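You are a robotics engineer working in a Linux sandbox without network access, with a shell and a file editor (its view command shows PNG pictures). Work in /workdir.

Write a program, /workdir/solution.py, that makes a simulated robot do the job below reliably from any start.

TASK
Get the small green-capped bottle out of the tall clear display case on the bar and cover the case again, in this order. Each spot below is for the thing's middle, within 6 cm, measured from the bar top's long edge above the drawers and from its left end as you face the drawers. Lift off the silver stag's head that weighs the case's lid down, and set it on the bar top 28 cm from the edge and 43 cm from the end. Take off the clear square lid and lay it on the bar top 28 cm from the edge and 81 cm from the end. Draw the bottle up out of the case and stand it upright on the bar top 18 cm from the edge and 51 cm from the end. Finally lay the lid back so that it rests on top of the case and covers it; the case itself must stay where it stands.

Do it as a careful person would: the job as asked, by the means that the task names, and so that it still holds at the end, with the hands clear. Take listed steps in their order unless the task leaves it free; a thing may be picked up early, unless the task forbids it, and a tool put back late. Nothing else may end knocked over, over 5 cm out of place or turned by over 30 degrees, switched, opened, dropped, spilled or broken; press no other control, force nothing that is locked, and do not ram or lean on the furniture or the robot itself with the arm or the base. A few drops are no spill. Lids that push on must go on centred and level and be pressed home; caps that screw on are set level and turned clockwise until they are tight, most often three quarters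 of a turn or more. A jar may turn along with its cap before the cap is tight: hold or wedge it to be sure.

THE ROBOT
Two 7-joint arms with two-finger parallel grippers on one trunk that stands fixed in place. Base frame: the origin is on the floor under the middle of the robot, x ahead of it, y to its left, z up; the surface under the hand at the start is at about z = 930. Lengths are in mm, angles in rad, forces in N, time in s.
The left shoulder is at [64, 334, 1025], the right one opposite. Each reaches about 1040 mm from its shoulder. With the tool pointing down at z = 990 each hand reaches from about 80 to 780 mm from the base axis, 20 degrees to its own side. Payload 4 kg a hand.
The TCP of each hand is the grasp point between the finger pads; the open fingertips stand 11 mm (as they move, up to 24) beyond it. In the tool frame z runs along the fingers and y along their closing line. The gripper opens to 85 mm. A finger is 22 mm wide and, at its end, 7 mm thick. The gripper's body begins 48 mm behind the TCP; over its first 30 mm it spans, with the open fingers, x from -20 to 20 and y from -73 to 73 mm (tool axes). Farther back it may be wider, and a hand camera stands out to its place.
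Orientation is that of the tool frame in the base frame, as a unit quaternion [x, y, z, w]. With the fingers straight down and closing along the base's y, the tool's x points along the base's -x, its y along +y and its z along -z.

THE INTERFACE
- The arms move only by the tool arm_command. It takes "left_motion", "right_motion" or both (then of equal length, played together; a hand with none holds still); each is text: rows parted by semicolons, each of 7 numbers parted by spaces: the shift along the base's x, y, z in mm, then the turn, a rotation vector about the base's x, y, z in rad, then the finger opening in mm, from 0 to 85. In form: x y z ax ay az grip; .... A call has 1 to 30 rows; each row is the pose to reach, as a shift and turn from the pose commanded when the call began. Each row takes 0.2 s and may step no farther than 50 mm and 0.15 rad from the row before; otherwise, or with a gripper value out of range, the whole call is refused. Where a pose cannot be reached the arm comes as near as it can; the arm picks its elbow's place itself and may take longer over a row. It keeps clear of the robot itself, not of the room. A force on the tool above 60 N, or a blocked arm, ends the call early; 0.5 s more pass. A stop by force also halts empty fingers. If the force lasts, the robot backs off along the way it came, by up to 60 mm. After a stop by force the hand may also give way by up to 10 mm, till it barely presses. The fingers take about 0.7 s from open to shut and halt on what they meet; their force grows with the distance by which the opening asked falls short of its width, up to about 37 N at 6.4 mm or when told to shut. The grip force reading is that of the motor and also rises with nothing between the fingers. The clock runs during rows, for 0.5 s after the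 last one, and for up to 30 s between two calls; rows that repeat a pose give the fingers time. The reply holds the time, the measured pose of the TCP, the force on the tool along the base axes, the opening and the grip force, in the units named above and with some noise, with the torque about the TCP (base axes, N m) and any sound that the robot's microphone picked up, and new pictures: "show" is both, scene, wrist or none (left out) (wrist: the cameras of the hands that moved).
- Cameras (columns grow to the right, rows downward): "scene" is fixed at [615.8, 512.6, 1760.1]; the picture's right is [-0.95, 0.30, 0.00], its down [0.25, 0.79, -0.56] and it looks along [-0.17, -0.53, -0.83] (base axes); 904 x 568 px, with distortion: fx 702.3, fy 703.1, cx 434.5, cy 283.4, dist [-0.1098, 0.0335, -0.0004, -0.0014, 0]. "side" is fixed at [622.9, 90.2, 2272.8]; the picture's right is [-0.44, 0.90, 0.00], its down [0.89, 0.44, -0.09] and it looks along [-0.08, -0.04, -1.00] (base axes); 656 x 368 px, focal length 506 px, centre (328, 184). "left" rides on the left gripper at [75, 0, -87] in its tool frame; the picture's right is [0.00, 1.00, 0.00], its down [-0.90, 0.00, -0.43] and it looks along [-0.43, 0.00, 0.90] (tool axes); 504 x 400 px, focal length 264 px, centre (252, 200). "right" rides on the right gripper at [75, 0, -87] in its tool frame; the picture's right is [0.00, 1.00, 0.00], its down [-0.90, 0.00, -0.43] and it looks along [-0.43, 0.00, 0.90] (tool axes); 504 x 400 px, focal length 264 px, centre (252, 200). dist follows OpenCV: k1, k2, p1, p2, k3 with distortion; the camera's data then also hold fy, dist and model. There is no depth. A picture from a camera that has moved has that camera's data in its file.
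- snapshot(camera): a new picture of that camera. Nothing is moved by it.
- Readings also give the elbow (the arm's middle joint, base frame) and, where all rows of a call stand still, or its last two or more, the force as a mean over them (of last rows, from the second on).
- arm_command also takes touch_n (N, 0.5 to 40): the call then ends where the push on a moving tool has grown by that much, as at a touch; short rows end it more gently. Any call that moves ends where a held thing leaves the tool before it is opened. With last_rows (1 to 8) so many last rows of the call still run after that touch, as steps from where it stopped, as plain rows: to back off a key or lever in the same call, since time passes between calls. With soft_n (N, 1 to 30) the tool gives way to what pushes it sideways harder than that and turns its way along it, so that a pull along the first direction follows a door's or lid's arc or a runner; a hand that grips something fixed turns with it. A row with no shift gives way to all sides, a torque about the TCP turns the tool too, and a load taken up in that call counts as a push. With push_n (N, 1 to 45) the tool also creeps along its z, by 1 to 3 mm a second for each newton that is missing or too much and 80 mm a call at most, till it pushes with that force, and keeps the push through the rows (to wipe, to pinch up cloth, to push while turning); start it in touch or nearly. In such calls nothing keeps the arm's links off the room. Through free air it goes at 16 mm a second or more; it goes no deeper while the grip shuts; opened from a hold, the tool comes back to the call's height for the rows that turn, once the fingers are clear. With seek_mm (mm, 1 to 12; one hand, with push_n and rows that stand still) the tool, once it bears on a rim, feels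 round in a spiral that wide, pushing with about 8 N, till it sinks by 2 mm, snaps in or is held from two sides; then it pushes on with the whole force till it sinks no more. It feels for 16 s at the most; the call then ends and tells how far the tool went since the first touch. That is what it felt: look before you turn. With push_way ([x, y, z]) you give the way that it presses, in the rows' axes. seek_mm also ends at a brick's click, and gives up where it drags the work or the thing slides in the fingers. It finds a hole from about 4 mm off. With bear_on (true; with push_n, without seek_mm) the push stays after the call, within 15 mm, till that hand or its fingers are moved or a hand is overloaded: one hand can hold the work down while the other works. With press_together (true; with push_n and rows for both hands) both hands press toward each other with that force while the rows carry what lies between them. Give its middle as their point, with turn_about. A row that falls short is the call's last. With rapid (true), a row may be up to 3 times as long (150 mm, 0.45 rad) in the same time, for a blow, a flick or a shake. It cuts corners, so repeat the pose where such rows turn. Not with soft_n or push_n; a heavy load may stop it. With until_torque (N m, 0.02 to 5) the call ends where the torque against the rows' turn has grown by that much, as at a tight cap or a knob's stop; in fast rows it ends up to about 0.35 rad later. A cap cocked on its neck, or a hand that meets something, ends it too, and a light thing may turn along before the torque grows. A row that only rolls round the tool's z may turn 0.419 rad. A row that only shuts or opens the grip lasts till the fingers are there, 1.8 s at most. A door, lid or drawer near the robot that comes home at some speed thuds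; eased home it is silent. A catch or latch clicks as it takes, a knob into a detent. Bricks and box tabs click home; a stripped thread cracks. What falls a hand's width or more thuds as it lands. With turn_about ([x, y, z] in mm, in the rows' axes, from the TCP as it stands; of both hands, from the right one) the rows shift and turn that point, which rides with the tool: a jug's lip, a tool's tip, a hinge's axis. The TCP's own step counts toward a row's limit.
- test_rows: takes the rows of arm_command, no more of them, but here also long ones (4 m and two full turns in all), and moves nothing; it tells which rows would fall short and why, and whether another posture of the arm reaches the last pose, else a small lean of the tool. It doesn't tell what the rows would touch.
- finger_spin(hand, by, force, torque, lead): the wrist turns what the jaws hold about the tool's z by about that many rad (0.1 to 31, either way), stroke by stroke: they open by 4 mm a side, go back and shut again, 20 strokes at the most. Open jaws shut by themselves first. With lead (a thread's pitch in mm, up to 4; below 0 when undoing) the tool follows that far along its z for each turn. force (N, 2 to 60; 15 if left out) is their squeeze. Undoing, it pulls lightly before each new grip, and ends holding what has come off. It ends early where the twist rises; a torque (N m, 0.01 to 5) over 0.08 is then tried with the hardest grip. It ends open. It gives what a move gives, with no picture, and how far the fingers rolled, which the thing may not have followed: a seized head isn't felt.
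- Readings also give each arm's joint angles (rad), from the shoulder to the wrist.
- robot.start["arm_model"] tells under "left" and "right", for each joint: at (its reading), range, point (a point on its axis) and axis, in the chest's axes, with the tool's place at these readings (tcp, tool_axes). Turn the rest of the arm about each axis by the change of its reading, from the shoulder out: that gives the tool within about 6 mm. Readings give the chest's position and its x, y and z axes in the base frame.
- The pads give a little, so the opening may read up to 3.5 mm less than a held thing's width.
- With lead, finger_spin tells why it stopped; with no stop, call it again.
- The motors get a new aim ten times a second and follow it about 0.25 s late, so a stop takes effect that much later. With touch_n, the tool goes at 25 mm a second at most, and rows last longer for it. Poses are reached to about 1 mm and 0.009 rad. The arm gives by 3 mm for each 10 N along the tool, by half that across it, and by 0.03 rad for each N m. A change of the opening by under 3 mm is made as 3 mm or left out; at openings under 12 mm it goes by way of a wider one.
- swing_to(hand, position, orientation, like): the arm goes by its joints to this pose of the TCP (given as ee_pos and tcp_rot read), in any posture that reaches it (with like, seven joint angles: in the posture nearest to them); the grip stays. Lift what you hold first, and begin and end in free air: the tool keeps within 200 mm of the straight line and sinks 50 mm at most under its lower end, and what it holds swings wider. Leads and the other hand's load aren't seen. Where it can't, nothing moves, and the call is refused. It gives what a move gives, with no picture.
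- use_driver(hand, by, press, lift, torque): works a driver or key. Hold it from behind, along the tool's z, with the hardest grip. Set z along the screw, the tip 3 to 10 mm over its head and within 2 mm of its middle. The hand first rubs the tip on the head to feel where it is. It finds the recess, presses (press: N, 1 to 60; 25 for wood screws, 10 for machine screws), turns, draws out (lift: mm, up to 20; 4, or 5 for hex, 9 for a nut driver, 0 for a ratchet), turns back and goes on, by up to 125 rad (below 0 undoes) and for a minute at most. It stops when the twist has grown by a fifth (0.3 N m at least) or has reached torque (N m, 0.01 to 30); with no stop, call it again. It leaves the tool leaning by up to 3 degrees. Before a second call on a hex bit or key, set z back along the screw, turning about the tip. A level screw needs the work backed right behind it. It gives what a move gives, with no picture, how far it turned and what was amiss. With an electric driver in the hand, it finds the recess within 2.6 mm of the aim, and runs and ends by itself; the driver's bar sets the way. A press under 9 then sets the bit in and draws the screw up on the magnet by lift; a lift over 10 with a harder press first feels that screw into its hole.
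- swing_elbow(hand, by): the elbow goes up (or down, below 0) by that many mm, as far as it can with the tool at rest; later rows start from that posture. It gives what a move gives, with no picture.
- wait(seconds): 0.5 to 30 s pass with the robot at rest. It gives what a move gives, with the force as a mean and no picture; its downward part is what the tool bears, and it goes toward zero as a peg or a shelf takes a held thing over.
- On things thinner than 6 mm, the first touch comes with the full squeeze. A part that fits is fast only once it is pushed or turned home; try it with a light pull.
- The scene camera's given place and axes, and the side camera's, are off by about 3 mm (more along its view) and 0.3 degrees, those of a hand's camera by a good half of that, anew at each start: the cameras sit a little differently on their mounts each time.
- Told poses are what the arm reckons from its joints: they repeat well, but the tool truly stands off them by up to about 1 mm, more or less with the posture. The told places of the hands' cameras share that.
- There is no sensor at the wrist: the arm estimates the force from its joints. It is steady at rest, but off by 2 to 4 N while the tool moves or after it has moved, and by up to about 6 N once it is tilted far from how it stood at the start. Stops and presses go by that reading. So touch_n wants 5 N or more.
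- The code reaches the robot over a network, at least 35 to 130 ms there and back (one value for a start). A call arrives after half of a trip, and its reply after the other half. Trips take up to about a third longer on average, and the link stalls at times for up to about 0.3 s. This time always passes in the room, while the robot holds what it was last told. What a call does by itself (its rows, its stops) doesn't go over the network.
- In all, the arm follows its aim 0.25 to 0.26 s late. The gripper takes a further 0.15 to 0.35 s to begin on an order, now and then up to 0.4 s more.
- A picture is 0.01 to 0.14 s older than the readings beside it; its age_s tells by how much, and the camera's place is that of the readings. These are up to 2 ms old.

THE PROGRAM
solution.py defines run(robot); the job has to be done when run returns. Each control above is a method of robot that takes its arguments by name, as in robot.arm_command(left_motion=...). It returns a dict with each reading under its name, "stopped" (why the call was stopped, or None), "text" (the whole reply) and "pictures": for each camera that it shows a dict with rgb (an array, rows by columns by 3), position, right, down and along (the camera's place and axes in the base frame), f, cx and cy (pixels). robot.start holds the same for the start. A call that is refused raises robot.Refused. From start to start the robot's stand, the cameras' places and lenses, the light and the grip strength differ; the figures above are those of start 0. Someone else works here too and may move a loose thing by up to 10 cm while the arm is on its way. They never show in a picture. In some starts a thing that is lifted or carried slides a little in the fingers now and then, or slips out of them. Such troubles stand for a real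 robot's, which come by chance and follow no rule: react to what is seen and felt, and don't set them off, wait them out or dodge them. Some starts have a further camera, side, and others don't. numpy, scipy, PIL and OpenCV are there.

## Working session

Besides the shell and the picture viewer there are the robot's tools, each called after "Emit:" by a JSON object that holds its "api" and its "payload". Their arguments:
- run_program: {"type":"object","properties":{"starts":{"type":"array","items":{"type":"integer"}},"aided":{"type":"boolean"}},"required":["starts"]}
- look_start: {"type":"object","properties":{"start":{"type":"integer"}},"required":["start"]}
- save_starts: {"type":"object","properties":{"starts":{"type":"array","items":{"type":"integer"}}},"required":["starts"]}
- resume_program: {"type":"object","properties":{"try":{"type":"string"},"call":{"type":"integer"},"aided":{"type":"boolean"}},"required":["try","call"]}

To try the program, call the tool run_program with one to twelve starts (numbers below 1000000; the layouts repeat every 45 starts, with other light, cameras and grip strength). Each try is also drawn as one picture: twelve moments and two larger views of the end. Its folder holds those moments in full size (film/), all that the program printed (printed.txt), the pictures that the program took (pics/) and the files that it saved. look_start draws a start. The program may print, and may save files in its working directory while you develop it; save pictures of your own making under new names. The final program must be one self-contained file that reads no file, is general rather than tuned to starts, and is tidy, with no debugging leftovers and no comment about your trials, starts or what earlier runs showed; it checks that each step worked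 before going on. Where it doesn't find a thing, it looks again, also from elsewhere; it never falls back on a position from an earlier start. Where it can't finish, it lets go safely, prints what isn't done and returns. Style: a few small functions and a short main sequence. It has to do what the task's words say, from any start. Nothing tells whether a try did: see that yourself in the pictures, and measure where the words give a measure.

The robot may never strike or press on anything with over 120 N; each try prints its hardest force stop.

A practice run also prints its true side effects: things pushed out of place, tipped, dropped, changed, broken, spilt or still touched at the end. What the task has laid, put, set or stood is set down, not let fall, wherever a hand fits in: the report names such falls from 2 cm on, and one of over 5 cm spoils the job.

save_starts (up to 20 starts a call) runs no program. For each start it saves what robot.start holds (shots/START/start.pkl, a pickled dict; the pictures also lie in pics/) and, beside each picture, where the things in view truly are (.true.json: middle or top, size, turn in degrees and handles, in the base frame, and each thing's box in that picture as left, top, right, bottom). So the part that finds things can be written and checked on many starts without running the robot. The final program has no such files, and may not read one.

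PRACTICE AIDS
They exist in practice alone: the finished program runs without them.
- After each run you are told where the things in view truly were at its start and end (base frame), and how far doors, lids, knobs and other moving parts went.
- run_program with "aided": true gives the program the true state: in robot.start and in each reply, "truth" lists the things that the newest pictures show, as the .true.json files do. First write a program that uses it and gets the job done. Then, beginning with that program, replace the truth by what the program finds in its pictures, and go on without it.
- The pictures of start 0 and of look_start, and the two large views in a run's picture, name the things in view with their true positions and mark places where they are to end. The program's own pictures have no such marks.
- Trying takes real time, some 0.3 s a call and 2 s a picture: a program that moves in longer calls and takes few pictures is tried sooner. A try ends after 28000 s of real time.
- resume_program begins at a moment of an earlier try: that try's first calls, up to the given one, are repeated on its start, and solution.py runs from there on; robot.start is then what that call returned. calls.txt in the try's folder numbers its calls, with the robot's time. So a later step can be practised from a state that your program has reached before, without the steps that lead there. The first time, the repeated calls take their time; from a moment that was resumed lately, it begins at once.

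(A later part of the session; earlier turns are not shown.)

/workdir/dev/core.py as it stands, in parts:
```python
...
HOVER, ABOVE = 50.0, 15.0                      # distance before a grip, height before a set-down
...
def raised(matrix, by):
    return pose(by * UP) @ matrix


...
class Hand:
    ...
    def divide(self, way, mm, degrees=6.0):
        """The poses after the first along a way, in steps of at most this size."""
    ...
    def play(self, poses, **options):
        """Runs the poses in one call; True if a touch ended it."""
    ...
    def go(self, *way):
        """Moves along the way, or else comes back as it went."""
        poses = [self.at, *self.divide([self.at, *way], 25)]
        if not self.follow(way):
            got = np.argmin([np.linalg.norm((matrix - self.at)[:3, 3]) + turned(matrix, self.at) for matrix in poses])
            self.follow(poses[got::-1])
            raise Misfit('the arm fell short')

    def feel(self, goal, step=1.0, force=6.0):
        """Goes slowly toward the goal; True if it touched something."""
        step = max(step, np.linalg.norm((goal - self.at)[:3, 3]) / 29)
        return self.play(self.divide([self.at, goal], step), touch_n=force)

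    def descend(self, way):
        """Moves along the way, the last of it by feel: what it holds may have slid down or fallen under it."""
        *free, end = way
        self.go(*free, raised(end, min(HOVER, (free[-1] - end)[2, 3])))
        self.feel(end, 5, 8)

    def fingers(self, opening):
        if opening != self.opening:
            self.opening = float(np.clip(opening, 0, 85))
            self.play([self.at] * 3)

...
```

```bash
cd /workdir; md5sum solution.py dev/core.py dev/core_v6.py; wc -l solution.py; cat solution.py
```

```text
3573b231b480af66c5fa29bc3ff06648  solution.py
3573b231b480af66c5fa29bc3ff06648  dev/core.py
3573b231b480af66c5fa29bc3ff06648  dev/core_v6.py
810 solution.py
"""Get the green-capped bottle out of the display case and cover the case again.

Things are found by matching their shapes in the hand cameras' pictures. Each step is the same loop:
find the thing, choose a grip that is clear and in reach, carry it, set it down by touch and look at
the result. Lengths are in mm and angles in degrees; poses are 4 x 4 matrices; bodies are rows of
balls (x, y, z, radius).
"""
from contextlib import suppress
from dataclasses import dataclass, field
from itertools import product

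import cv2
import numpy as np
from scipy.spatial import cKDTree
from scipy.spatial.transform import Rotation

TOP = 930.0                                                              # height of the bar top
PLINTH, RIM, LID_SEAT, LID_TOP = 28.0, 140.0, 137.0, 143.0               # heights in the case
STAG_SPOT, LID_SPOT, BOTTLE_SPOT = (280, 430), (280, 810), (180, 510)    # from the edge, from the end
HOVER, ABOVE = 50.0, 15.0                      # distance before a grip, height before a set-down
NEAR, FAR = 200.0, 340.0                       # distances from which to look
UP = np.array([0.0, 0.0, 1.0])
FLIP = np.diag([1.0, -1.0, -1.0, 1.0])


class Mishap(Exception):
    """A part of a step went wrong; the step can be tried again."""


class Misfit(Mishap):
    """The grip did not serve; another one may."""


class Unfinished(Exception):
    """The job cannot go on."""


# ---------------------------------------------------------------- geometry

def pose(position=(0, 0, 0), yaw=0.0, pitch=0.0, roll=0.0):
    matrix = np.eye(4)
    matrix[:3, :3] = Rotation.from_euler('xyz', [roll, pitch, yaw], degrees=True).as_matrix()
    matrix[:3, 3] = position
    return matrix


def tool(position, heading, lean, bank=0.0):
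    """Fingers that point down and lean forward along the heading, with the camera in front."""
    return pose(position, heading, -lean, bank) @ FLIP


def raised(matrix, by):
    return pose(by * UP) @ matrix


def backed(matrix, by):
    return matrix @ pose(-by * UP)


def yaw_of(matrix):
    return np.degrees(np.arctan2(matrix[1, 0], matrix[0, 0]))


def wrap(angle, period=360.0):
    return (angle + period / 2) % period - period / 2


def apart(a, b):
    return np.linalg.norm((a - b)[:2, 3])


def aloft(spot):
    return spot[2, 3] > TOP + 1


def turned(a, b):
    return np.degrees(Rotation.from_matrix(a[:3, :3].T @ b[:3, :3]).magnitude())


def grid(*axes):
    return np.float32(np.stack(np.meshgrid(*axes), -1).reshape(-1, len(axes)))


def spread(half, step):
    """Values from -half to half, about a step apart."""
    count = int(half / step + 0.5)
    return np.arange(-count, count + 1) * half / max(count, 1)


def rod(a, b):
    """A row of balls between two balls."""
    return np.linspace(a, b, int(np.linalg.norm(np.subtract(a, b)) / 2) + 2)


def rectangle(half_x, half_y, z, x=0.0):
    """A level outline, as rows of a point and its outward normal."""
    along = np.linspace(-0.9, 0.9, 12)
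    half = np.array([(half_x, t * half_y, 0, 1, 0) for t in along] + [(t * half_x, half_y, 0, 0, 1) for t in along])
    return np.vstack([half, -half]) + (x, 0, z, 0, 0)


def circle(radius, z):
    turns = np.radians(np.arange(0, 360, 15))
    return np.array([(radius * c, radius * s, z, c, s) for c, s in zip(np.cos(turns), np.sin(turns))])


def beads(outlines, radius):
    """Balls along outlines."""
    return np.insert(np.vstack(outlines)[:, :3], 3, radius, axis=1)


def placed(matrix, body):
    return np.c_[body[:, :3] @ matrix[:3, :3].T + matrix[:3, 3], body[:, 3]]


def bottom(matrix, body):
    return (body[:, :3] @ matrix[2, :3] + matrix[2, 3] - body[:, 3]).min()


def gap(poses, body, obstacles):
    """The least distance between a body at any of these poses and the obstacles."""
    balls = np.vstack([placed(matrix, body) for matrix in poses])
    distances, nearest = cKDTree(obstacles[:, :3]).query(balls[:, :3], k=3)
    return (distances - obstacles[nearest, 3] - balls[:, 3:]).min()


def fingertip(opening):
    """How far the fingertips stand beyond the TCP."""
    return np.sqrt(57.15 ** 2 - (opening / 2 - 4.9) ** 2) - 31.5


def gripper(opening):
    """The body of the hand and wrist in the tool frame."""
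    tip, half = fingertip(opening), opening / 2
    side = [(x, half + 3.5, tip - z, 3.5) for x in (-8.5, 0, 8.5) for z in (2.5, 10, 17, 24, 31)]
    side += [(x, half + 9.5, tip - z, 3.5) for x in (-3, 3) for z in (10, 17, 24, 31)]
    for x in (-6, 6):
        side += [(x, half + 8, tip - 41, 8), (x, half + 15, tip - 55, 15), (x, 0.4 * half + 38, -68, 20)]
    side += [(0, 15, -72, 26), (55, 25, -150, 30)]
    middle = [(75, 0, -97, 25)] + [(0, 0, -z, 54) for z in range(124, 320, 32)]
    return np.vstack([side, np.multiply(side, (1, -1, 1, 1)), middle, beads([circle(44, -89)], 10)])


# ---------------------------------------------------------------- pictures

def brightness(rgb):
    return 4 * np.log(np.float32(rgb).mean(2) + 10)


def greenness(rgb):
    red, green, blue = np.moveaxis(np.log(np.float32(rgb) + 10), -1, 0)
    return 6 * (green - np.maximum(red, blue)) + 5 * (green - blue) + green


def darkness(rgb):
    """High on the dark bar top, low on the wooden floor and the wall around it."""
    red, _, blue = np.moveaxis(np.log(np.float32(rgb) + 10), -1, 0)
    return 2 * blue - 4 * red


def details(image, blur):
    """The image without its grain and without broad patches such as glare."""
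    sharp, broad = (cv2.GaussianBlur(image, (0, 0), b, borderType=cv2.BORDER_CONSTANT) for b in (blur, 4))
    return sharp - broad


def axes_of(pic):
    return np.float32([pic['right'], pic['down'], pic['along']])


def project(pic, points):
    """The columns and rows at which points show, and the pixels to a mm there."""
    x, y, z = np.moveaxis((np.float32(points) - np.float32(pic['position'])) @ axes_of(pic).T, -1, 0)
    scale = pic['f'] / np.maximum(z, 40)
    return np.float32([pic['cx'] + scale * x, pic['cy'] + scale * y, scale])


@dataclass(eq=False)
class Outline:
    """One way that a thing can lie, known by edges across which the picture's tint falls outward."""
    marks: np.ndarray
    period: float                                      # it looks the same after this turn
    enough: float                                      # the least score that counts as seen
    tint: callable = brightness
    rest: np.ndarray = field(default_factory=pose)     # the thing's pose when it lies like this

    def contrast(self, pic, image, places, width):
        """How clearly the image steps across the outline at each place (x, y, z, yaw), up to 1."""
        c, s = np.cos(np.radians(places[:, 3:])), np.sin(np.radians(places[:, 3:]))
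        values = []
        for side in (-width, width):
            x, y = np.float32(self.marks[:, :2] + side * self.marks[:, 3:]).T
            points = np.dstack([c * x - s * y, s * x + c * y, np.float32(self.marks[:, 2]) + 0 * c])
            columns, rows, _ = project(pic, points + places[:, None, :3])
            values.append(cv2.remap(image, columns, rows, cv2.INTER_LINEAR, borderValue=np.nan))
        return np.nan_to_num(np.tanh(values[0] - values[1])).mean(1)

    def match(self, pic, guess, reach, shun=None):
        """The best score and pose within reach of a guess, away from the pose to shun."""
        image = self.tint(pic['rgb'])
        scale = project(pic, guess[:3, 3] + self.marks[:, 2].mean() * UP)[2]
        step = max(3.0, 3.0 / scale)
        per_mm = np.degrees(1 / np.hypot(*self.marks[:, :2].T).max())
        yaws = spread(self.period / 2, 1.4 * step * per_mm)
        places = grid(spread(reach, step), spread(reach, step), [0], yaws) + np.float32([*guess[:3, 3], yaw_of(guess)])
        if shun is not None:
            places = places[np.hypot(*(places[:, :2] - shun[:2, 3]).T) > 50]
        if not len(places):
            return 0.0, guess
        around = grid([-1, 0, 1], [-1, 0, 1], [0], [-per_mm, 0, per_mm] if self.period else [0])
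        for keep in (40, 15, 6, 3, 1, 1, 1, 1):
            width = max(0.8 * step, 2.2 / scale)
            soft = cv2.GaussianBlur(image, (0, 0), 0.45 * width * scale)
            parts = np.array_split(places, len(places) // 1000 + 1)
            scores = np.concatenate([self.contrast(pic, soft, part, width) for part in parts])
            best = places[np.argsort(-scores)[:keep]]
            step *= 0.6
            places = np.unique((best[:, None] + np.float32(step) * around).reshape(-1, 4), axis=0)
        return float(scores.max()), pose(best[0, :3], best[0, 3])


@dataclass(eq=False)
class Silhouette:
    """One way that a thing can lie, known by its bright body against a darker ground."""
    marks: np.ndarray
    enough: float
    rest: np.ndarray

    def slide(self, pic, image, at, reach, blur):
        """Draws the body at a pose and slides the drawing over the image: the best score and pose."""
        balls = placed(at, self.marks)
        spots = project(pic, balls[:, :3]).T
        middle, scale = balls[:, :3].mean(0), spots[:, 2].mean()
        corner, play = np.int32(spots[:, :2].min(0) - 6 * scale), int(reach * scale) + 1
        size = np.int32(spots[:, :2].max(0) + 6 * scale) - corner
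        drawing = np.zeros(2 * size[::-1], np.uint8)
        for x, y, radius in np.int32(32 * np.c_[spots[:, :2] - corner + 0.25, balls[:, 3] * spots[:, 2]]).tolist():
            cv2.circle(drawing, (x, y), radius, 255, -1, shift=4)
        drawing = details(np.float32(cv2.resize(drawing, size, interpolation=cv2.INTER_AREA)), blur)
        window = cv2.warpAffine(image, np.c_[np.eye(2), play - corner], size + 2 * play)
        _, score, _, found = cv2.minMaxLoc(cv2.matchTemplate(window, drawing, cv2.TM_CCOEFF_NORMED))
        ray = np.r_[project(pic, middle)[:2] + found - play - (pic['cx'], pic['cy']), pic['f']] @ axes_of(pic)
        return score, pose(pic['position'] + ray * (middle - pic['position'])[2] / ray[2] - middle) @ at

    def match(self, pic, guess, reach, shun=None):
        """The best score and pose within reach of a guess; nothing looks so like it as to need shunning."""
        light = brightness(pic['rgb']) / 4
        image = np.clip(light - np.median(light), 0, 1)
        tiles = spread(max(reach - 40, 0), 80)
        best, reach = [(0.0, pose(shift) @ guess) for shift in grid(tiles, tiles, [0])], min(reach, 45)
        for swing, step, blur, keep in ((180, 9, 2.0, 8), (5, 5, 1.6, 3), (3, 3, 1.3, 1), (2, 1, 1.0, 1)):
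            soft = details(image, blur)
            fits = [self.slide(pic, soft, at @ pose(yaw=yaw), reach, blur)
                    for _, at in best for yaw in spread(swing, step)]
            best, reach = sorted(fits, key=lambda fit: -fit[0])[:keep], 5
        return best[0]


def sight(pic, look, guess, reach):
    """The pose at which a look shows in the picture, or None."""
    score, at = look.match(pic, guess, reach) if pic else (0.0, None)
    return at if score >= look.enough else None


# ---------------------------------------------------------------- the things

class Grip:
    """The fingertips' pose in the thing's frame, the opening to come with and the width held."""

    def __init__(self, fingers, opening, width, slack=4.0):
        self.tcp = backed(fingers, fingertip(width))
        self.opening, self.width, self.slack, self.failed_at = opening, width, slack, []

    def failures(self, spot):
        """How often it has failed with the thing at this spot."""
        return sum(apart(spot, other) < 15 for other in self.failed_at)


@dataclass(eq=False)
class Thing:
    name: str
    body: np.ndarray
    looks: list                         # the ways it can lie, upright first
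    grips: list                         # best first
    home: float                         # the height at which it rests on or in the case,
    home_scores: list                   # and the least scores there for the ways it can lie
    target: tuple                       # its place on the bar
    hands: tuple = ('left', 'right')    # the handier one first
    spot: np.ndarray = None             # where it was last seen,
    look: object = None                 # and how it lay there
    doubt: np.ndarray = None            # a spot that the last look before a grip did not bear out
    fallen: bool = False                # it has been lifted and not properly set down since

    @property
    def at(self):
        return self.spot @ self.look.rest


def make_stag():
    """The dark stopper points along +y and the snout along -y; upright, it stands on its ears."""
    beam = [(5.9, 1.5, 22.4, 1.6), (11.1, 3.7, 28.3, 1.6), (18.2, 10.4, 34.3, 1.6), (26.9, 14.3, 42.4, 1.5),
            (29.9, 11.9, 50.6, 1.2)]
    tines = [(4.9, 6, 38.4, 1.2), (12.2, 12.9, 44.4, 1.2), (21.7, 17.4, 52.6, 1.2)]
    antler = np.vstack([rod(a, b) for a, b in [*zip(beam, beam[1:]), *zip(beam[1:], tines)]])
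    half = np.vstack([antler, antler * (1, -1, 1, 1), rod((9.3, 3, 8.7, 2.6), (21.8, 6, 3.7, 2.1))])
    skull, snout = (0, -1.8, 12.8, 9.3), rod((0, -9.3, 10.9, 6.2), (0, -25.8, 8.6, 4.2))
    silver = np.vstack([half, half * (-1, 1, 1, 1), skull, snout])
    rests = [pose(height * UP, 0, pitch, roll) for height, pitch, roll in (
        (0, 0, 0), (18, 56.7, 53.4), (18, -56.7, 53.4), (23.5, 53.3, -69.3), (23.5, -53.3, -69.3),
        (37, 0, 110), (36.5, 0, -110), (55, 0, 180))]
    holds = [(0, 45), (0, 62), (0, 32), (18, 42), (-18, 42), (70, 30), (-70, 30), (70, -30), (-70, -30),
             (115, 30), (-115, 30), (50, 50), (-50, 50), (180, 55)]
    grips = [Grip(pose((0, y, z), 0, roll) @ tool((0, 0, 1), -90 * np.sign(y * lean), lean), 28, width)
             for roll, lean in holds for y, z, width in ((14, 8.7, 16), (-14, 10, 12.5))]
    grips += [Grip(tool((0, y, z), askew - 90 * np.sign(y), 40), 48, width)    # these turn it into line as they shut
              for askew in (25, -25) for y, z, width in ((21, 9.7, 15), (-18, 11, 12))]
    body = np.vstack([silver, rod((0, 12, 8.7, 7.7), (0, 26, 8.3, 7))])
    looks = [Silhouette(placed(rest, silver), 0.42, rest) for rest in rests]
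    return Thing("stag's head", body, looks, grips, LID_TOP, [0.32] + 7 * [0.42], STAG_SPOT)


def make_lid():
    """It differs from the case's bare rim by a haze that reaches far inside its edges, and by 2 mm in width."""
    edges = rectangle(37, 37, 6)
    look = Outline(np.vstack([edges, edges * (1, 1, 1, 4, 4)]), 90, 0.68)
    grips = [Grip(pose(yaw=side) @ tool((6, 0, height), 0, lean), 85, 74, slack=1.2)
             for height, lean in ((-0.3, 25), (1.6, 37), (8.7, 25)) for side in (0, 90, -90, 180)]
    body = beads([rectangle(half, half, 3) for half in (34, 22, 10)], 3)
    return Thing('lid', body, [look], grips, LID_SEAT, [0.68], LID_SPOT, ('right', 'left'))


def make_bottle():
    """It is taken by the cap when it stands; when it lies, with its +x up, by the body if there is room."""
< truncated lines 339-515 >

    def travel(self, hand, *goals):
        """Takes the empty hand to the first of the goals that it can get to, and opens it there."""
        for goal in goals:
            way = hand.route(hand.at, goal, ANY_GRIPPER, self.obstacles(hand), margin=10)
            if way and hand.reaches(way):
                with suppress(Misfit):
                    hand.go(*way)
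                    hand.fingers(85)
                    return True
        return False

    def park(self, hand):
        if apart(hand.at, hand.rest) > 20 and not self.travel(hand, hand.rest):
            hand.back_off()
            self.travel(hand, hand.rest)

    def hands_for(self, names, spot):
        """Those of the hands on whose side of the robot the spot lies, each with the other one parked."""
        for name, other in (names, names[::-1]):
            if self.hands[name].side * spot[1, 3] > -150:
                self.park(self.hands[other])
                yield self.hands[name]

    def on_bar(self, from_edge, from_end):
        return self.corner @ pose((from_edge, -from_end, 0))

    def stations(self, start):
        """Spots from which all of the bar's front can be searched, the nearest first."""
        spots = [self.on_bar(*spot) for spot in product((130, 390), range(200, 1001, 200))]
        return [pose((*start[:2, 3], TOP))] + sorted(spots, key=lambda spot: apart(spot, start))

    # -- finding

    def view(self, spot, distance, names=('left', 'right'), lean=25.0, heading=0.0):
        """A picture of the spot from about this distance, or None if no hand can get there."""
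        goals = [tool(spot[:3, 3], heading + turn, lean + more) @ pose((0.43 * far - 75, 0, 87 - 0.9 * far))
                 for far, turn, more in product((distance, distance + 70), (0, 45, -45), (0, 15))]
        return next((hand.picture() for hand in self.hands_for(names, spot) if self.travel(hand, *goals)), None)

    def search(self, name, look, stations):
        """The pose of a fixture: picked out from afar, then measured from straight above."""
        for station in stations:
            at = sight(self.view(station, FAR), look, station, 170)
            if at is not None:
                at = sight(self.view(raised(at, LID_TOP), NEAR), look, at, 30)
            if at is not None:
                return at
        raise Unfinished(f'{name} was not found')

    def survey(self):
        spots = [pose((x, y, TOP)) for x, y in product((350, 500, 200), (550, 750, 350))]
        self.corner = self.search("the bar's corner", BAR_CORNER, spots)
        self.case = self.search('the case', COVERED_CASE, self.stations(pose((600, 0, TOP))))
        for thing in (self.stag, self.lid, self.bottle):
            thing.spot, thing.look = raised(self.case, thing.home), thing.looks[0]

    def notice_case(self, pic):
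        """Updates where the case stands if the picture looks down into it."""
        above = pic and apart(pose(pic['position']), self.case) < 60
        at = sight(pic, CASE_FLOOR, self.case, 30) if above else None
        if at is not None:
            self.case = at

    def notice(self, thing, pic, guess, reach):
        """Updates where the thing is if the picture shows it near the guess: on the bar, or on or in the case."""
        if pic is None:
            return False
        on_bar, home = raised(guess, TOP - guess[2, 3]), raised(self.case, thing.home)
        fits = [(*look.match(pic, on_bar, reach, self.case), look, look.enough) for look in thing.looks]
        if apart(guess, self.case) < reach + 30:
            fits += [(*look.match(pic, home, 35), look, least) for look, least in zip(thing.looks, thing.home_scores)]
        fits = [(score, spot, look) for score, spot, look, least in fits if score >= least]
        if fits:
            _, thing.spot, thing.look = max(fits, key=lambda fit: fit[0] - fit[2].enough)
        return bool(fits)

    def inspect(self, thing, spot, lean):
        """Looks from near by; on the lid the stag's head stands out only from the side."""
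        angle = (lean + 30, -90) if thing is self.stag and aloft(spot) else (lean, 0)
        pic = self.view(raised(spot, thing.look.marks[:, 2].mean()), NEAR, thing.hands, *angle)
        self.notice_case(pic)
        return self.notice(thing, pic, spot, 40)

    def find(self, thing):
        """Looks for the thing where it should be, then all over the bar, then again from another angle."""
        last = thing.spot
        likely = [raised(self.case, thing.home), last] if thing.fallen else [last]
        for lean in (25, 40):
            if any(self.inspect(thing, spot, lean) for spot in likely):
                return
            for station in self.stations(last):
                pic = self.view(station, FAR, thing.hands, lean)
                if self.notice(thing, pic, station, 135) and self.inspect(thing, thing.spot, lean):
                    return
        raise Unfinished(f'the {thing.name} was not found')

    # -- planning

    def floor(self, thing):
        """The height of the surface that the fingers meet beside the thing."""
        return thing.spot[2, 3] if thing is self.stag else TOP

    def gripping(self, thing, grip):
        """The TCP's pose for a grip, raised clear of the surface; None if that would spoil the grip."""
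        tcp = thing.at @ grip.tcp
        short = self.floor(thing) - min(bottom(tcp, gripper(opening)) for opening in (grip.width, grip.opening))
        return raised(tcp, max(short, 0)) if short < 8 else None

    def approach(self, hand, grip, tcp):
        """The way to just short of a grip, or None."""
        return hand.route(hand.at, backed(tcp, HOVER), gripper(grip.opening), self.obstacles(hand))

    def carry(self, hand, thing, grip, start, goal):
        """The way from a grip to just above where the thing is set down, or None."""
        held = np.linalg.inv(start) @ thing.at
        body = np.vstack([gripper(grip.width), gripper(grip.opening), placed(held, thing.body)])
        end = goal @ np.linalg.inv(held)
        if thing is self.bottle and apart(goal, self.case) < 20:
            return [raised(start, 3), raised(end, 3)]
        short = TOP - bottom(end, body)
        if short > 8:
            return None
        return hand.route(start, raised(end, max(short, 0) + ABOVE), body, self.obstacles(hand, thing), lift=ABOVE)

    def holds(self, hand, thing):
        """The grips that this hand can get to, each with its way there; tight and failed ones come last."""
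        obstacles = self.obstacles(hand)
        obstacles = obstacles[obstacles[:, 2] > self.floor(thing)]
        tcps = [(grip, self.gripping(thing, grip)) for grip in thing.grips if grip.failures(thing.spot) < 2]
        rooms = [(gap([tcp, backed(tcp, HOVER / 2)], gripper(grip.opening), obstacles), grip, tcp)
                 for grip, tcp in tcps if tcp is not None]
        for room, grip, tcp in sorted(rooms, key=lambda entry: 5 * entry[1].failures(thing.spot) - min(entry[0], 4)):
            way = room > -1.5 and self.approach(hand, grip, tcp)
            if way and hand.reaches([*way, tcp]):
                yield grip, [*way, tcp]

    def plan(self, thing, spots):
        """A hand, a grip and a goal on one of the spots such that the whole move is clear and in reach.

        A thing that lies over and cannot be stood up in one move is first laid down another way.
        """
        for look in thing.looks[:thing.looks.index(thing.look) + 1]:
            goals = sorted((spot @ look.rest for spot in spots), key=lambda goal: turned(goal, thing.at),
                           reverse=look is thing.look and look is not thing.looks[0])
            for hand in self.hands_for(thing.hands, thing.spot):
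                for grip, come in self.holds(hand, thing):
                    for goal in goals:
                        way = self.carry(hand, thing, grip, come[-1], goal)
                        if way and hand.reaches([*come, *way, raised(way[-1], -ABOVE), backed(way[-1], HOVER)]):
                            return hand, grip, goal
        raise Mishap('no way to move it was found')

    # -- moving

    def hover(self, hand, thing, grip):
        """Goes to just short of the grip and takes a last look; returns the pose in which to grip.

        If the thing was found at a doubted spot again, it is this look that was at fault.
        """
        spot, planned = thing.spot, self.gripping(thing, grip)
        hand.fingers(grip.opening)
        hand.go(*self.approach(hand, grip, planned))
        if thing.doubt is not None and apart(thing.doubt, spot) < 4:
            return planned
        tcp = self.gripping(thing, grip) if self.notice(thing, hand.picture(), spot, 15) else None
        if tcp is None or apart(tcp, planned) > 12 or turned(tcp, planned) > 15:
            thing.doubt = spot
            raise Mishap('it is not where it was')
        return tcp

    def pick(self, hand, thing, grip, tcp):
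        """Goes in by feel and takes hold."""
        low = bottom(tcp, gripper(grip.width)) < self.floor(thing) + 3
        hand.go(backed(raised(tcp, 4 * low), HOVER))
        if not hand.feel(raised(tcp, 4 * low), 5, 8):
            if low:    # the fingertips come down as they shut: from the surface, rise by that much
                rise = 1 + (fingertip(grip.opening) - fingertip(grip.width)) * tcp[2, 2]
                hand.go(raised(hand.at, rise) if hand.feel(raised(tcp, -18)) else tcp)
            hand.fingers(grip.width + 3)
            hand.fingers(grip.width - 10)
        if abs(hand.width - grip.width) > grip.slack:
            hand.fingers(grip.opening)
            raise Misfit('the fingers did not get hold of it')
        hand.holding = hand.width

    def align(self, hand, held):
        """Centres the held lid over the case, by both as they show in one picture."""
        for _ in range(5):
            pic, guess = hand.picture(), hand.at @ held
            self.notice_case(pic)
            score, lid = max((self.lid.look.match(pic, raised(guess, dz), 15) for dz in range(-8, 5)),
                             key=lambda fit: fit[0])
            if score < self.lid.look.enough:
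                lid = guess
            turn = wrap(yaw_of(self.case) - yaw_of(lid), 90)
            if apart(lid, self.case) < 0.8 and abs(turn) < 0.8:
                return
            hand.go(pose(self.case[:3, 3], turn) @ pose((*-lid[:2, 3], -TOP)) @ hand.at)

    def lower(self, hand):
        if not hand.feel(raised(hand.at, -ABOVE - 20)):
            raise Mishap('it met nothing to rest on')

    def seat(self, hand, held):
        """Lowers the lid onto the case; if its height shows that it caught on the rim, feels round till it sinks."""
        self.align(hand, held)
        self.lower(hand)
        if (hand.at @ held)[2, 3] > TOP + LID_SEAT + 0.6:
            hand.play([hand.at] * 3, push_n=5, seek_mm=2, push_way=[0, 0, -1])

    def place(self, hand, thing, grip, goal):
        way = self.carry(hand, thing, grip, hand.at, goal)
        if way is None:
            raise Misfit('the way is not clear')
        held, onto_case = np.linalg.inv(hand.at) @ thing.at, apart(goal, self.case) < 20
        thing.fallen = True
        try:
            hand.descend(way)
            if onto_case and thing is self.lid:
                self.seat(hand, held)
            else:
                self.lower(hand)
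            thing.fallen = False
        finally:
            height = TOP + thing.home * (onto_case and not thing.fallen)
            thing.spot, thing.look = pose((*(hand.at @ held)[:2, 3], height), yaw_of(goal)), thing.looks[0]
        hand.release(grip.opening)

    def bring(self, thing, spots, done):
        """Moves the thing to one of the spots until a look shows that it is done."""
        for _ in range(10):
            hand = None
            try:
                self.find(thing)
                if done() and not thing.fallen:
                    return
                hand, grip, goal = self.plan(thing, spots())
                self.pick(hand, thing, grip, self.hover(hand, thing, grip))
                self.place(hand, thing, grip, goal)
            except Mishap as mishap:
                print(f'{thing.name}: {mishap}')
                if hand:
                    hand.let_go()
                    if isinstance(mishap, Misfit):
                        grip.failed_at.append(thing.spot)
        raise Unfinished(f'the {thing.name} could not be put in its place')

    def stands(self, thing):
        return thing.look is thing.looks[0] and apart(thing.spot, self.on_bar(*thing.target)) < 30

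    def spots_for(self, thing):
        """Its place on the bar, turned any way; a bottle close to the case's wall goes to the case's middle first."""
        if thing is self.bottle and aloft(thing.spot) and apart(thing.spot, self.case) > 4:
            return [raised(self.case, PLINTH)]
        return [pose(self.on_bar(*thing.target)[:3, 3], yaw_of(thing.spot) + turn) for turn in range(0, 360, 45)]

    def set_on_bar(self, thing):
        self.bring(thing, lambda: self.spots_for(thing), lambda: self.stands(thing))

    def covered(self):
        return apart(self.lid.spot, self.case) < 2.5 and abs(wrap(yaw_of(self.lid.spot) - yaw_of(self.case), 90)) < 3

    def cover_case(self):
        seats = [pose(LID_SEAT * UP, turn) for turn in range(0, 360, 90)]
        self.bring(self.lid, lambda: [self.case @ seat for seat in seats], self.covered)

    def review(self):
        """Looks over the things on the bar from well above, and puts back what has been moved meanwhile."""
        for _ in range(4):
            pic = self.view(self.on_bar(*np.add(STAG_SPOT, BOTTLE_SPOT) / 2), FAR)
            astray = [thing for thing in (self.stag, self.bottle)
                      if not (self.notice(thing, pic, thing.spot, 20) and self.stands(thing))]
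            if not astray:
                return
            for thing in astray:
                self.set_on_bar(thing)
            self.cover_case()

    def clear_hands(self):
        for hand in self.hands.values():
            self.park(hand)


def run(robot):
    job = Job(robot)
    steps = [('clear the view', job.clear_hands),
             ("find the bar's corner and the case", job.survey),
             ("set the stag's head on the bar", lambda: job.set_on_bar(job.stag)),
             ('lay the lid on the bar', lambda: job.set_on_bar(job.lid)),
             ('stand the bottle on the bar', lambda: job.set_on_bar(job.bottle)),
             ('cover the case', job.cover_case),
             ('check that all is still in place', job.review),
             ('take the hands away', job.clear_hands)]
    for index, (_, step) in enumerate(steps):
        try:
            step()
        except (Unfinished, Mishap) as problem:
            print(f'Stopped: {problem}. Not done: ' + '; '.join(name for name, _ in steps[index:]))
            return
```

```bash
cd /workdir; sed -n 336,518p solution.py
```

```text
    looks = [Outline(circle(10.3, 96.5), 0, 0.7, greenness),
             Outline(lying, 360, 0.6, lambda rgb: brightness(rgb) + greenness(rgb), pose((48, 0, 19.5), 0, -90))]
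    grips = [Grip(pose(yaw=side) @ tool((ahead, 0, 86.5), 0, lean), opening, 21)
             for ahead, lean in ((6, 25), (-4, 25), (9, 10), (10, 17), (3, 60))
             for side in (0, -45, 45, -90, 90) for opening in (30, 26)]
    holds = [(45, 180, 65), (45, 180, 45), (45, 0, -35), (45, 180, 115), (20, 180, 140), (12, 180, 115), (12, 0, -110)]
    grips += [Grip(pose(yaw=roll) @ backed(tool((0, 0, z), heading, lean), -8), 54, 39)
              for z, heading, lean in holds for roll in (0, 20, -20)]
    grips += [Grip(pose(yaw=roll) @ backed(tool((0, 0, 92), heading, lean), -7), 29, 21)
              for heading, lean in ((180, 70), (0, -80), (180, 45), (0, -105)) for roll in (0, 35, -35)]
    return Thing('bottle', body, looks, grips, PLINTH, [0.7], BOTTLE_SPOT)


CASE_BODY = beads([rectangle(34.5, 34.5, z) for z in np.arange(RIM - 1.5, 0, -5)], 1.5)
BARWARE = grid([15], np.arange(-1300, 100, 30), np.arange(15, 280, 30), [15])    # fences off the bar's back
ANY_GRIPPER = np.vstack([gripper(opening) for opening in (85, 55, 25)])
COVERED_CASE = Outline(np.vstack([rectangle(37, 37, LID_TOP), rectangle(32.7, 32.7, PLINTH)]), 90, 0.45)
CASE_FLOOR = Outline(rectangle(32.7, 32.7, PLINTH), 90, 0.55)
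BAR_CORNER = Outline(np.array([row for t in range(4, 100, 3) for row in ((t, 0, 0, 0, 1), (0, -2.5 * t, 0, -1, 0))]),
                     30, 0.6, darkness)


# ---------------------------------------------------------------- the hands

class Hand:
    def __init__(self, robot, name):
        self.robot, self.name, self.reply = robot, name, robot.start
        self.side = 1 if name == 'left' else -1
        self.rest = tool((400, 340 * self.side, 1190), 0, 25)
        self.opening, self.holding = 85.0, None

    @property
    def at(self):
        matrix = pose(self.reply[self.name + '_ee_pos'])
        matrix[:3, :3] = Rotation.from_quat(self.reply[self.name + '_tcp_rot']).as_matrix()
        return matrix

    @property
    def width(self):
        return float(self.reply[self.name + '_grip_width'])

    def picture(self):
        return self.robot.snapshot(camera=self.name)['pictures'][self.name]

    def numbers(self, matrix):
        """Position, heading, lean and bank, with the heading on the side to which this wrist can roll."""
        bank, pitch, heading = Rotation.from_matrix((matrix @ FLIP)[:3, :3]).as_euler('xyz', degrees=True)
        return np.r_[matrix[:3, 3], wrap(heading + 35 * self.side) - 35 * self.side, -pitch, bank]

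    def divide(self, way, mm, degrees=6.0):
        """The poses after the first along a way, in steps of at most this size."""
        poses, ends = [], [self.numbers(matrix) for matrix in way]
        for a, b in zip(ends, ends[1:]):
            heading, lean, bank = np.abs(b - a)[3:]
            count = int(max(np.linalg.norm((b - a)[:3]) / mm, np.hypot(heading + bank, lean) / degrees)) + 1
            poses += [tool(n[:3], *n[3:]) for n in np.linspace(a, b, count + 1)[1:]]
        return poses

    def rows(self, poses):
        at, turn, rows = self.at, np.zeros(3), []
        for matrix in poses:
            last, turn = turn, Rotation.from_matrix(matrix[:3, :3] @ at[:3, :3].T).as_rotvec()
            if np.linalg.norm(turn - last) > np.pi:    # past a half turn: keep turning the same way
                turn *= 1 - 2 * np.pi / np.linalg.norm(turn)
            rows.append(np.r_[(matrix - at)[:3, 3], turn, self.opening])
        return {self.name + '_motion': '; '.join(' '.join('%.4f' % v for v in row) for row in rows)}

    def stretched(self, matrix):
        """Whether the elbow would be nearly straight, from where the arm may swing round into another posture."""
        return np.linalg.norm(backed(matrix, 309.5)[:3, 3] - (64, 334 * self.side, 1025)) > 728

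    def reaches(self, way):
        if any(map(self.stretched, [way[0], *self.divide(way, 40)])):
            return False
        try:
            return 'fall short' not in self.robot.test_rows(**self.rows(self.divide([self.at, *way], 300, 40)))['text']
        except self.robot.Refused:
            return False

    def play(self, poses, **options):
        """Runs the poses in one call; True if a touch ended it."""
        try:
            self.reply = self.robot.arm_command(**self.rows(poses), **options)
        except self.robot.Refused as refusal:
            raise Mishap(refusal)
        stopped = self.reply['stopped'] or ''
        if self.holding and (self.width < self.holding - 5 or 'left the tool' in stopped):
            self.holding = None
            raise Mishap('it slipped out of the fingers')
        if stopped and 'changed by' not in stopped and 'left the tool' not in stopped:
            raise Mishap(stopped)
        return 'changed by' in stopped

    def follow(self, way):
        """Moves along the way; False if the arm fell short of it."""
        poses = self.divide([self.at, *way], 25 if self.holding else 40)
        for first in range(0, len(poses), 25):
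            self.play(poses[first:first + 25])
            if 'out of reach' in self.reply['text']:
                return False
        return True

    def go(self, *way):
        """Moves along the way, or else comes back as it went."""
        poses = [self.at, *self.divide([self.at, *way], 25)]
        if not self.follow(way):
            got = np.argmin([np.linalg.norm((matrix - self.at)[:3, 3]) + turned(matrix, self.at) for matrix in poses])
            self.follow(poses[got::-1])
            raise Misfit('the arm fell short')

    def feel(self, goal, step=1.0, force=6.0):
        """Goes slowly toward the goal; True if it touched something."""
        step = max(step, np.linalg.norm((goal - self.at)[:3, 3]) / 29)
        return self.play(self.divide([self.at, goal], step), touch_n=force)

    def descend(self, way):
        """Moves along the way, the last of it by feel: what it holds may have slid down or fallen under it."""
        *free, end = way
        self.go(*free, raised(end, min(HOVER, (free[-1] - end)[2, 3])))
        self.feel(end, 5, 8)

    def fingers(self, opening):
        if opening != self.opening:
            self.opening = float(np.clip(opening, 0, 85))
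            self.play([self.at] * 3)

    def back_off(self):
        way = [backed(self.at, by) for by in np.linspace(10, HOVER, 5)]
        self.go(*[matrix for matrix in way if not self.stretched(matrix)][-1:])

    def release(self, opening):
        self.holding = None
        self.fingers(opening)
        self.back_off()

    def let_go(self):
        """Sets down whatever the hand holds, right where it is, and backs off.

        Empty fingers stay as they are: if they spread, they could catch in what has just slipped out.
        """
        if self.holding:
            with suppress(Mishap):
                self.feel(raised(self.at, TOP - self.at[2, 3]), 4)
        with suppress(Mishap):
            self.release(self.width + 12 if self.holding else self.opening)

    def route(self, start, goal, body, obstacles, margin=2.0, lift=0.0):
        """The lowest clear way up, across and down to the goal, or None."""
        if gap([goal], body, obstacles) < margin or bottom(goal, body) < TOP + 8:
            return None
        for height in np.arange(min(start[2, 3] + lift, goal[2, 3]), TOP + 360, 6):
            up, over = raised(start, max(height - start[2, 3], lift)), raised(goal, max(height - goal[2, 3], 0))
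            across = self.divide([up, over], 10)
            if gap(across, body, obstacles) > 15 and min(bottom(p, body) for p in across) > TOP + 8:
                return [up, over, goal] if gap(self.divide([over, goal], 6), body, obstacles) > margin else None
        return None


# ---------------------------------------------------------------- the job

class Job:
    def __init__(self, robot):
        self.hands = {name: Hand(robot, name) for name in ('left', 'right')}
        self.stag, self.lid, self.bottle = make_stag(), make_lid(), make_bottle()
        self.corner = self.case = None

    def obstacles(self, hand, without=None):
        """All that is known to be in this hand's way."""
        things = [thing for thing in (self.stag, self.lid, self.bottle) if thing.look]
        bodies = [(other.at, gripper(85)) for other in self.hands.values() if other is not hand]
        bodies += [(thing.at, thing.body) for thing in things if thing is not without]
        if self.corner is not None:
            free = max([500] + [(np.linalg.inv(self.corner) @ thing.spot)[0, 3] + 35 for thing in things])
            bodies += [(self.on_bar(free, 0), BARWARE), (self.case, CASE_BODY)]
        return np.vstack([placed(at, body) for at, body in bodies if at is not None])

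    def travel(self, hand, *goals):
        """Takes the empty hand to the first of the goals that it can get to, and opens it there."""
        for goal in goals:
            way = hand.route(hand.at, goal, ANY_GRIPPER, self.obstacles(hand), margin=10)
            if way and hand.reaches(way):
                with suppress(Misfit):
                    hand.go(*way)
```

```bash
cd /workdir; python - <<'EOF'
s = open('dev/core.py').read()
old = s[s.index("    def descend(self, way):"):s.index("    def fingers(self, opening):")]
new = '''    def convey(self, way):
        """Eases what it holds off and takes it along the way, at last by feel: it may have slid down or fallen."""
        *free, end = way
        self.play(self.divide([self.at, free[0]], 3)[:4])
        self.go(free[0])
        self.go(*free[1:], raised(end, min(HOVER, (free[-1] - end)[2, 3])))
        self.feel(end, 5, 8)

'''
s = s.replace(old, new).replace("hand.descend(way)", "hand.convey(way)")
open('dev/core.py', 'w').write(s)
EOF
diff dev/core_v6.py dev/core.py; awk 'length>120' dev/core.py; cp dev/core.py dev/core_v7.py; cp dev/core.py solution.py; python -c "import solution"; md5sum solution.py
```

```text
451,452c451,452
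<     def descend(self, way):
<         """Moves along the way, the last of it by feel: what it holds may have slid down or fallen under it."""
---
>     def convey(self, way):
>         """Eases what it holds off and takes it along the way, at last by feel: it may have slid down or fallen."""
454c454,456
<         self.go(*free, raised(end, min(HOVER, (free[-1] - end)[2, 3])))
---
>         self.play(self.divide([self.at, free[0]], 3)[:4])
>         self.go(free[0])
>         self.go(*free[1:], raised(end, min(HOVER, (free[-1] - end)[2, 3])))
729c731
<             hand.descend(way)
---
>             hand.convey(way)
6a0e34aa0e4c3fcbfc914424e3cce349  solution.py
```

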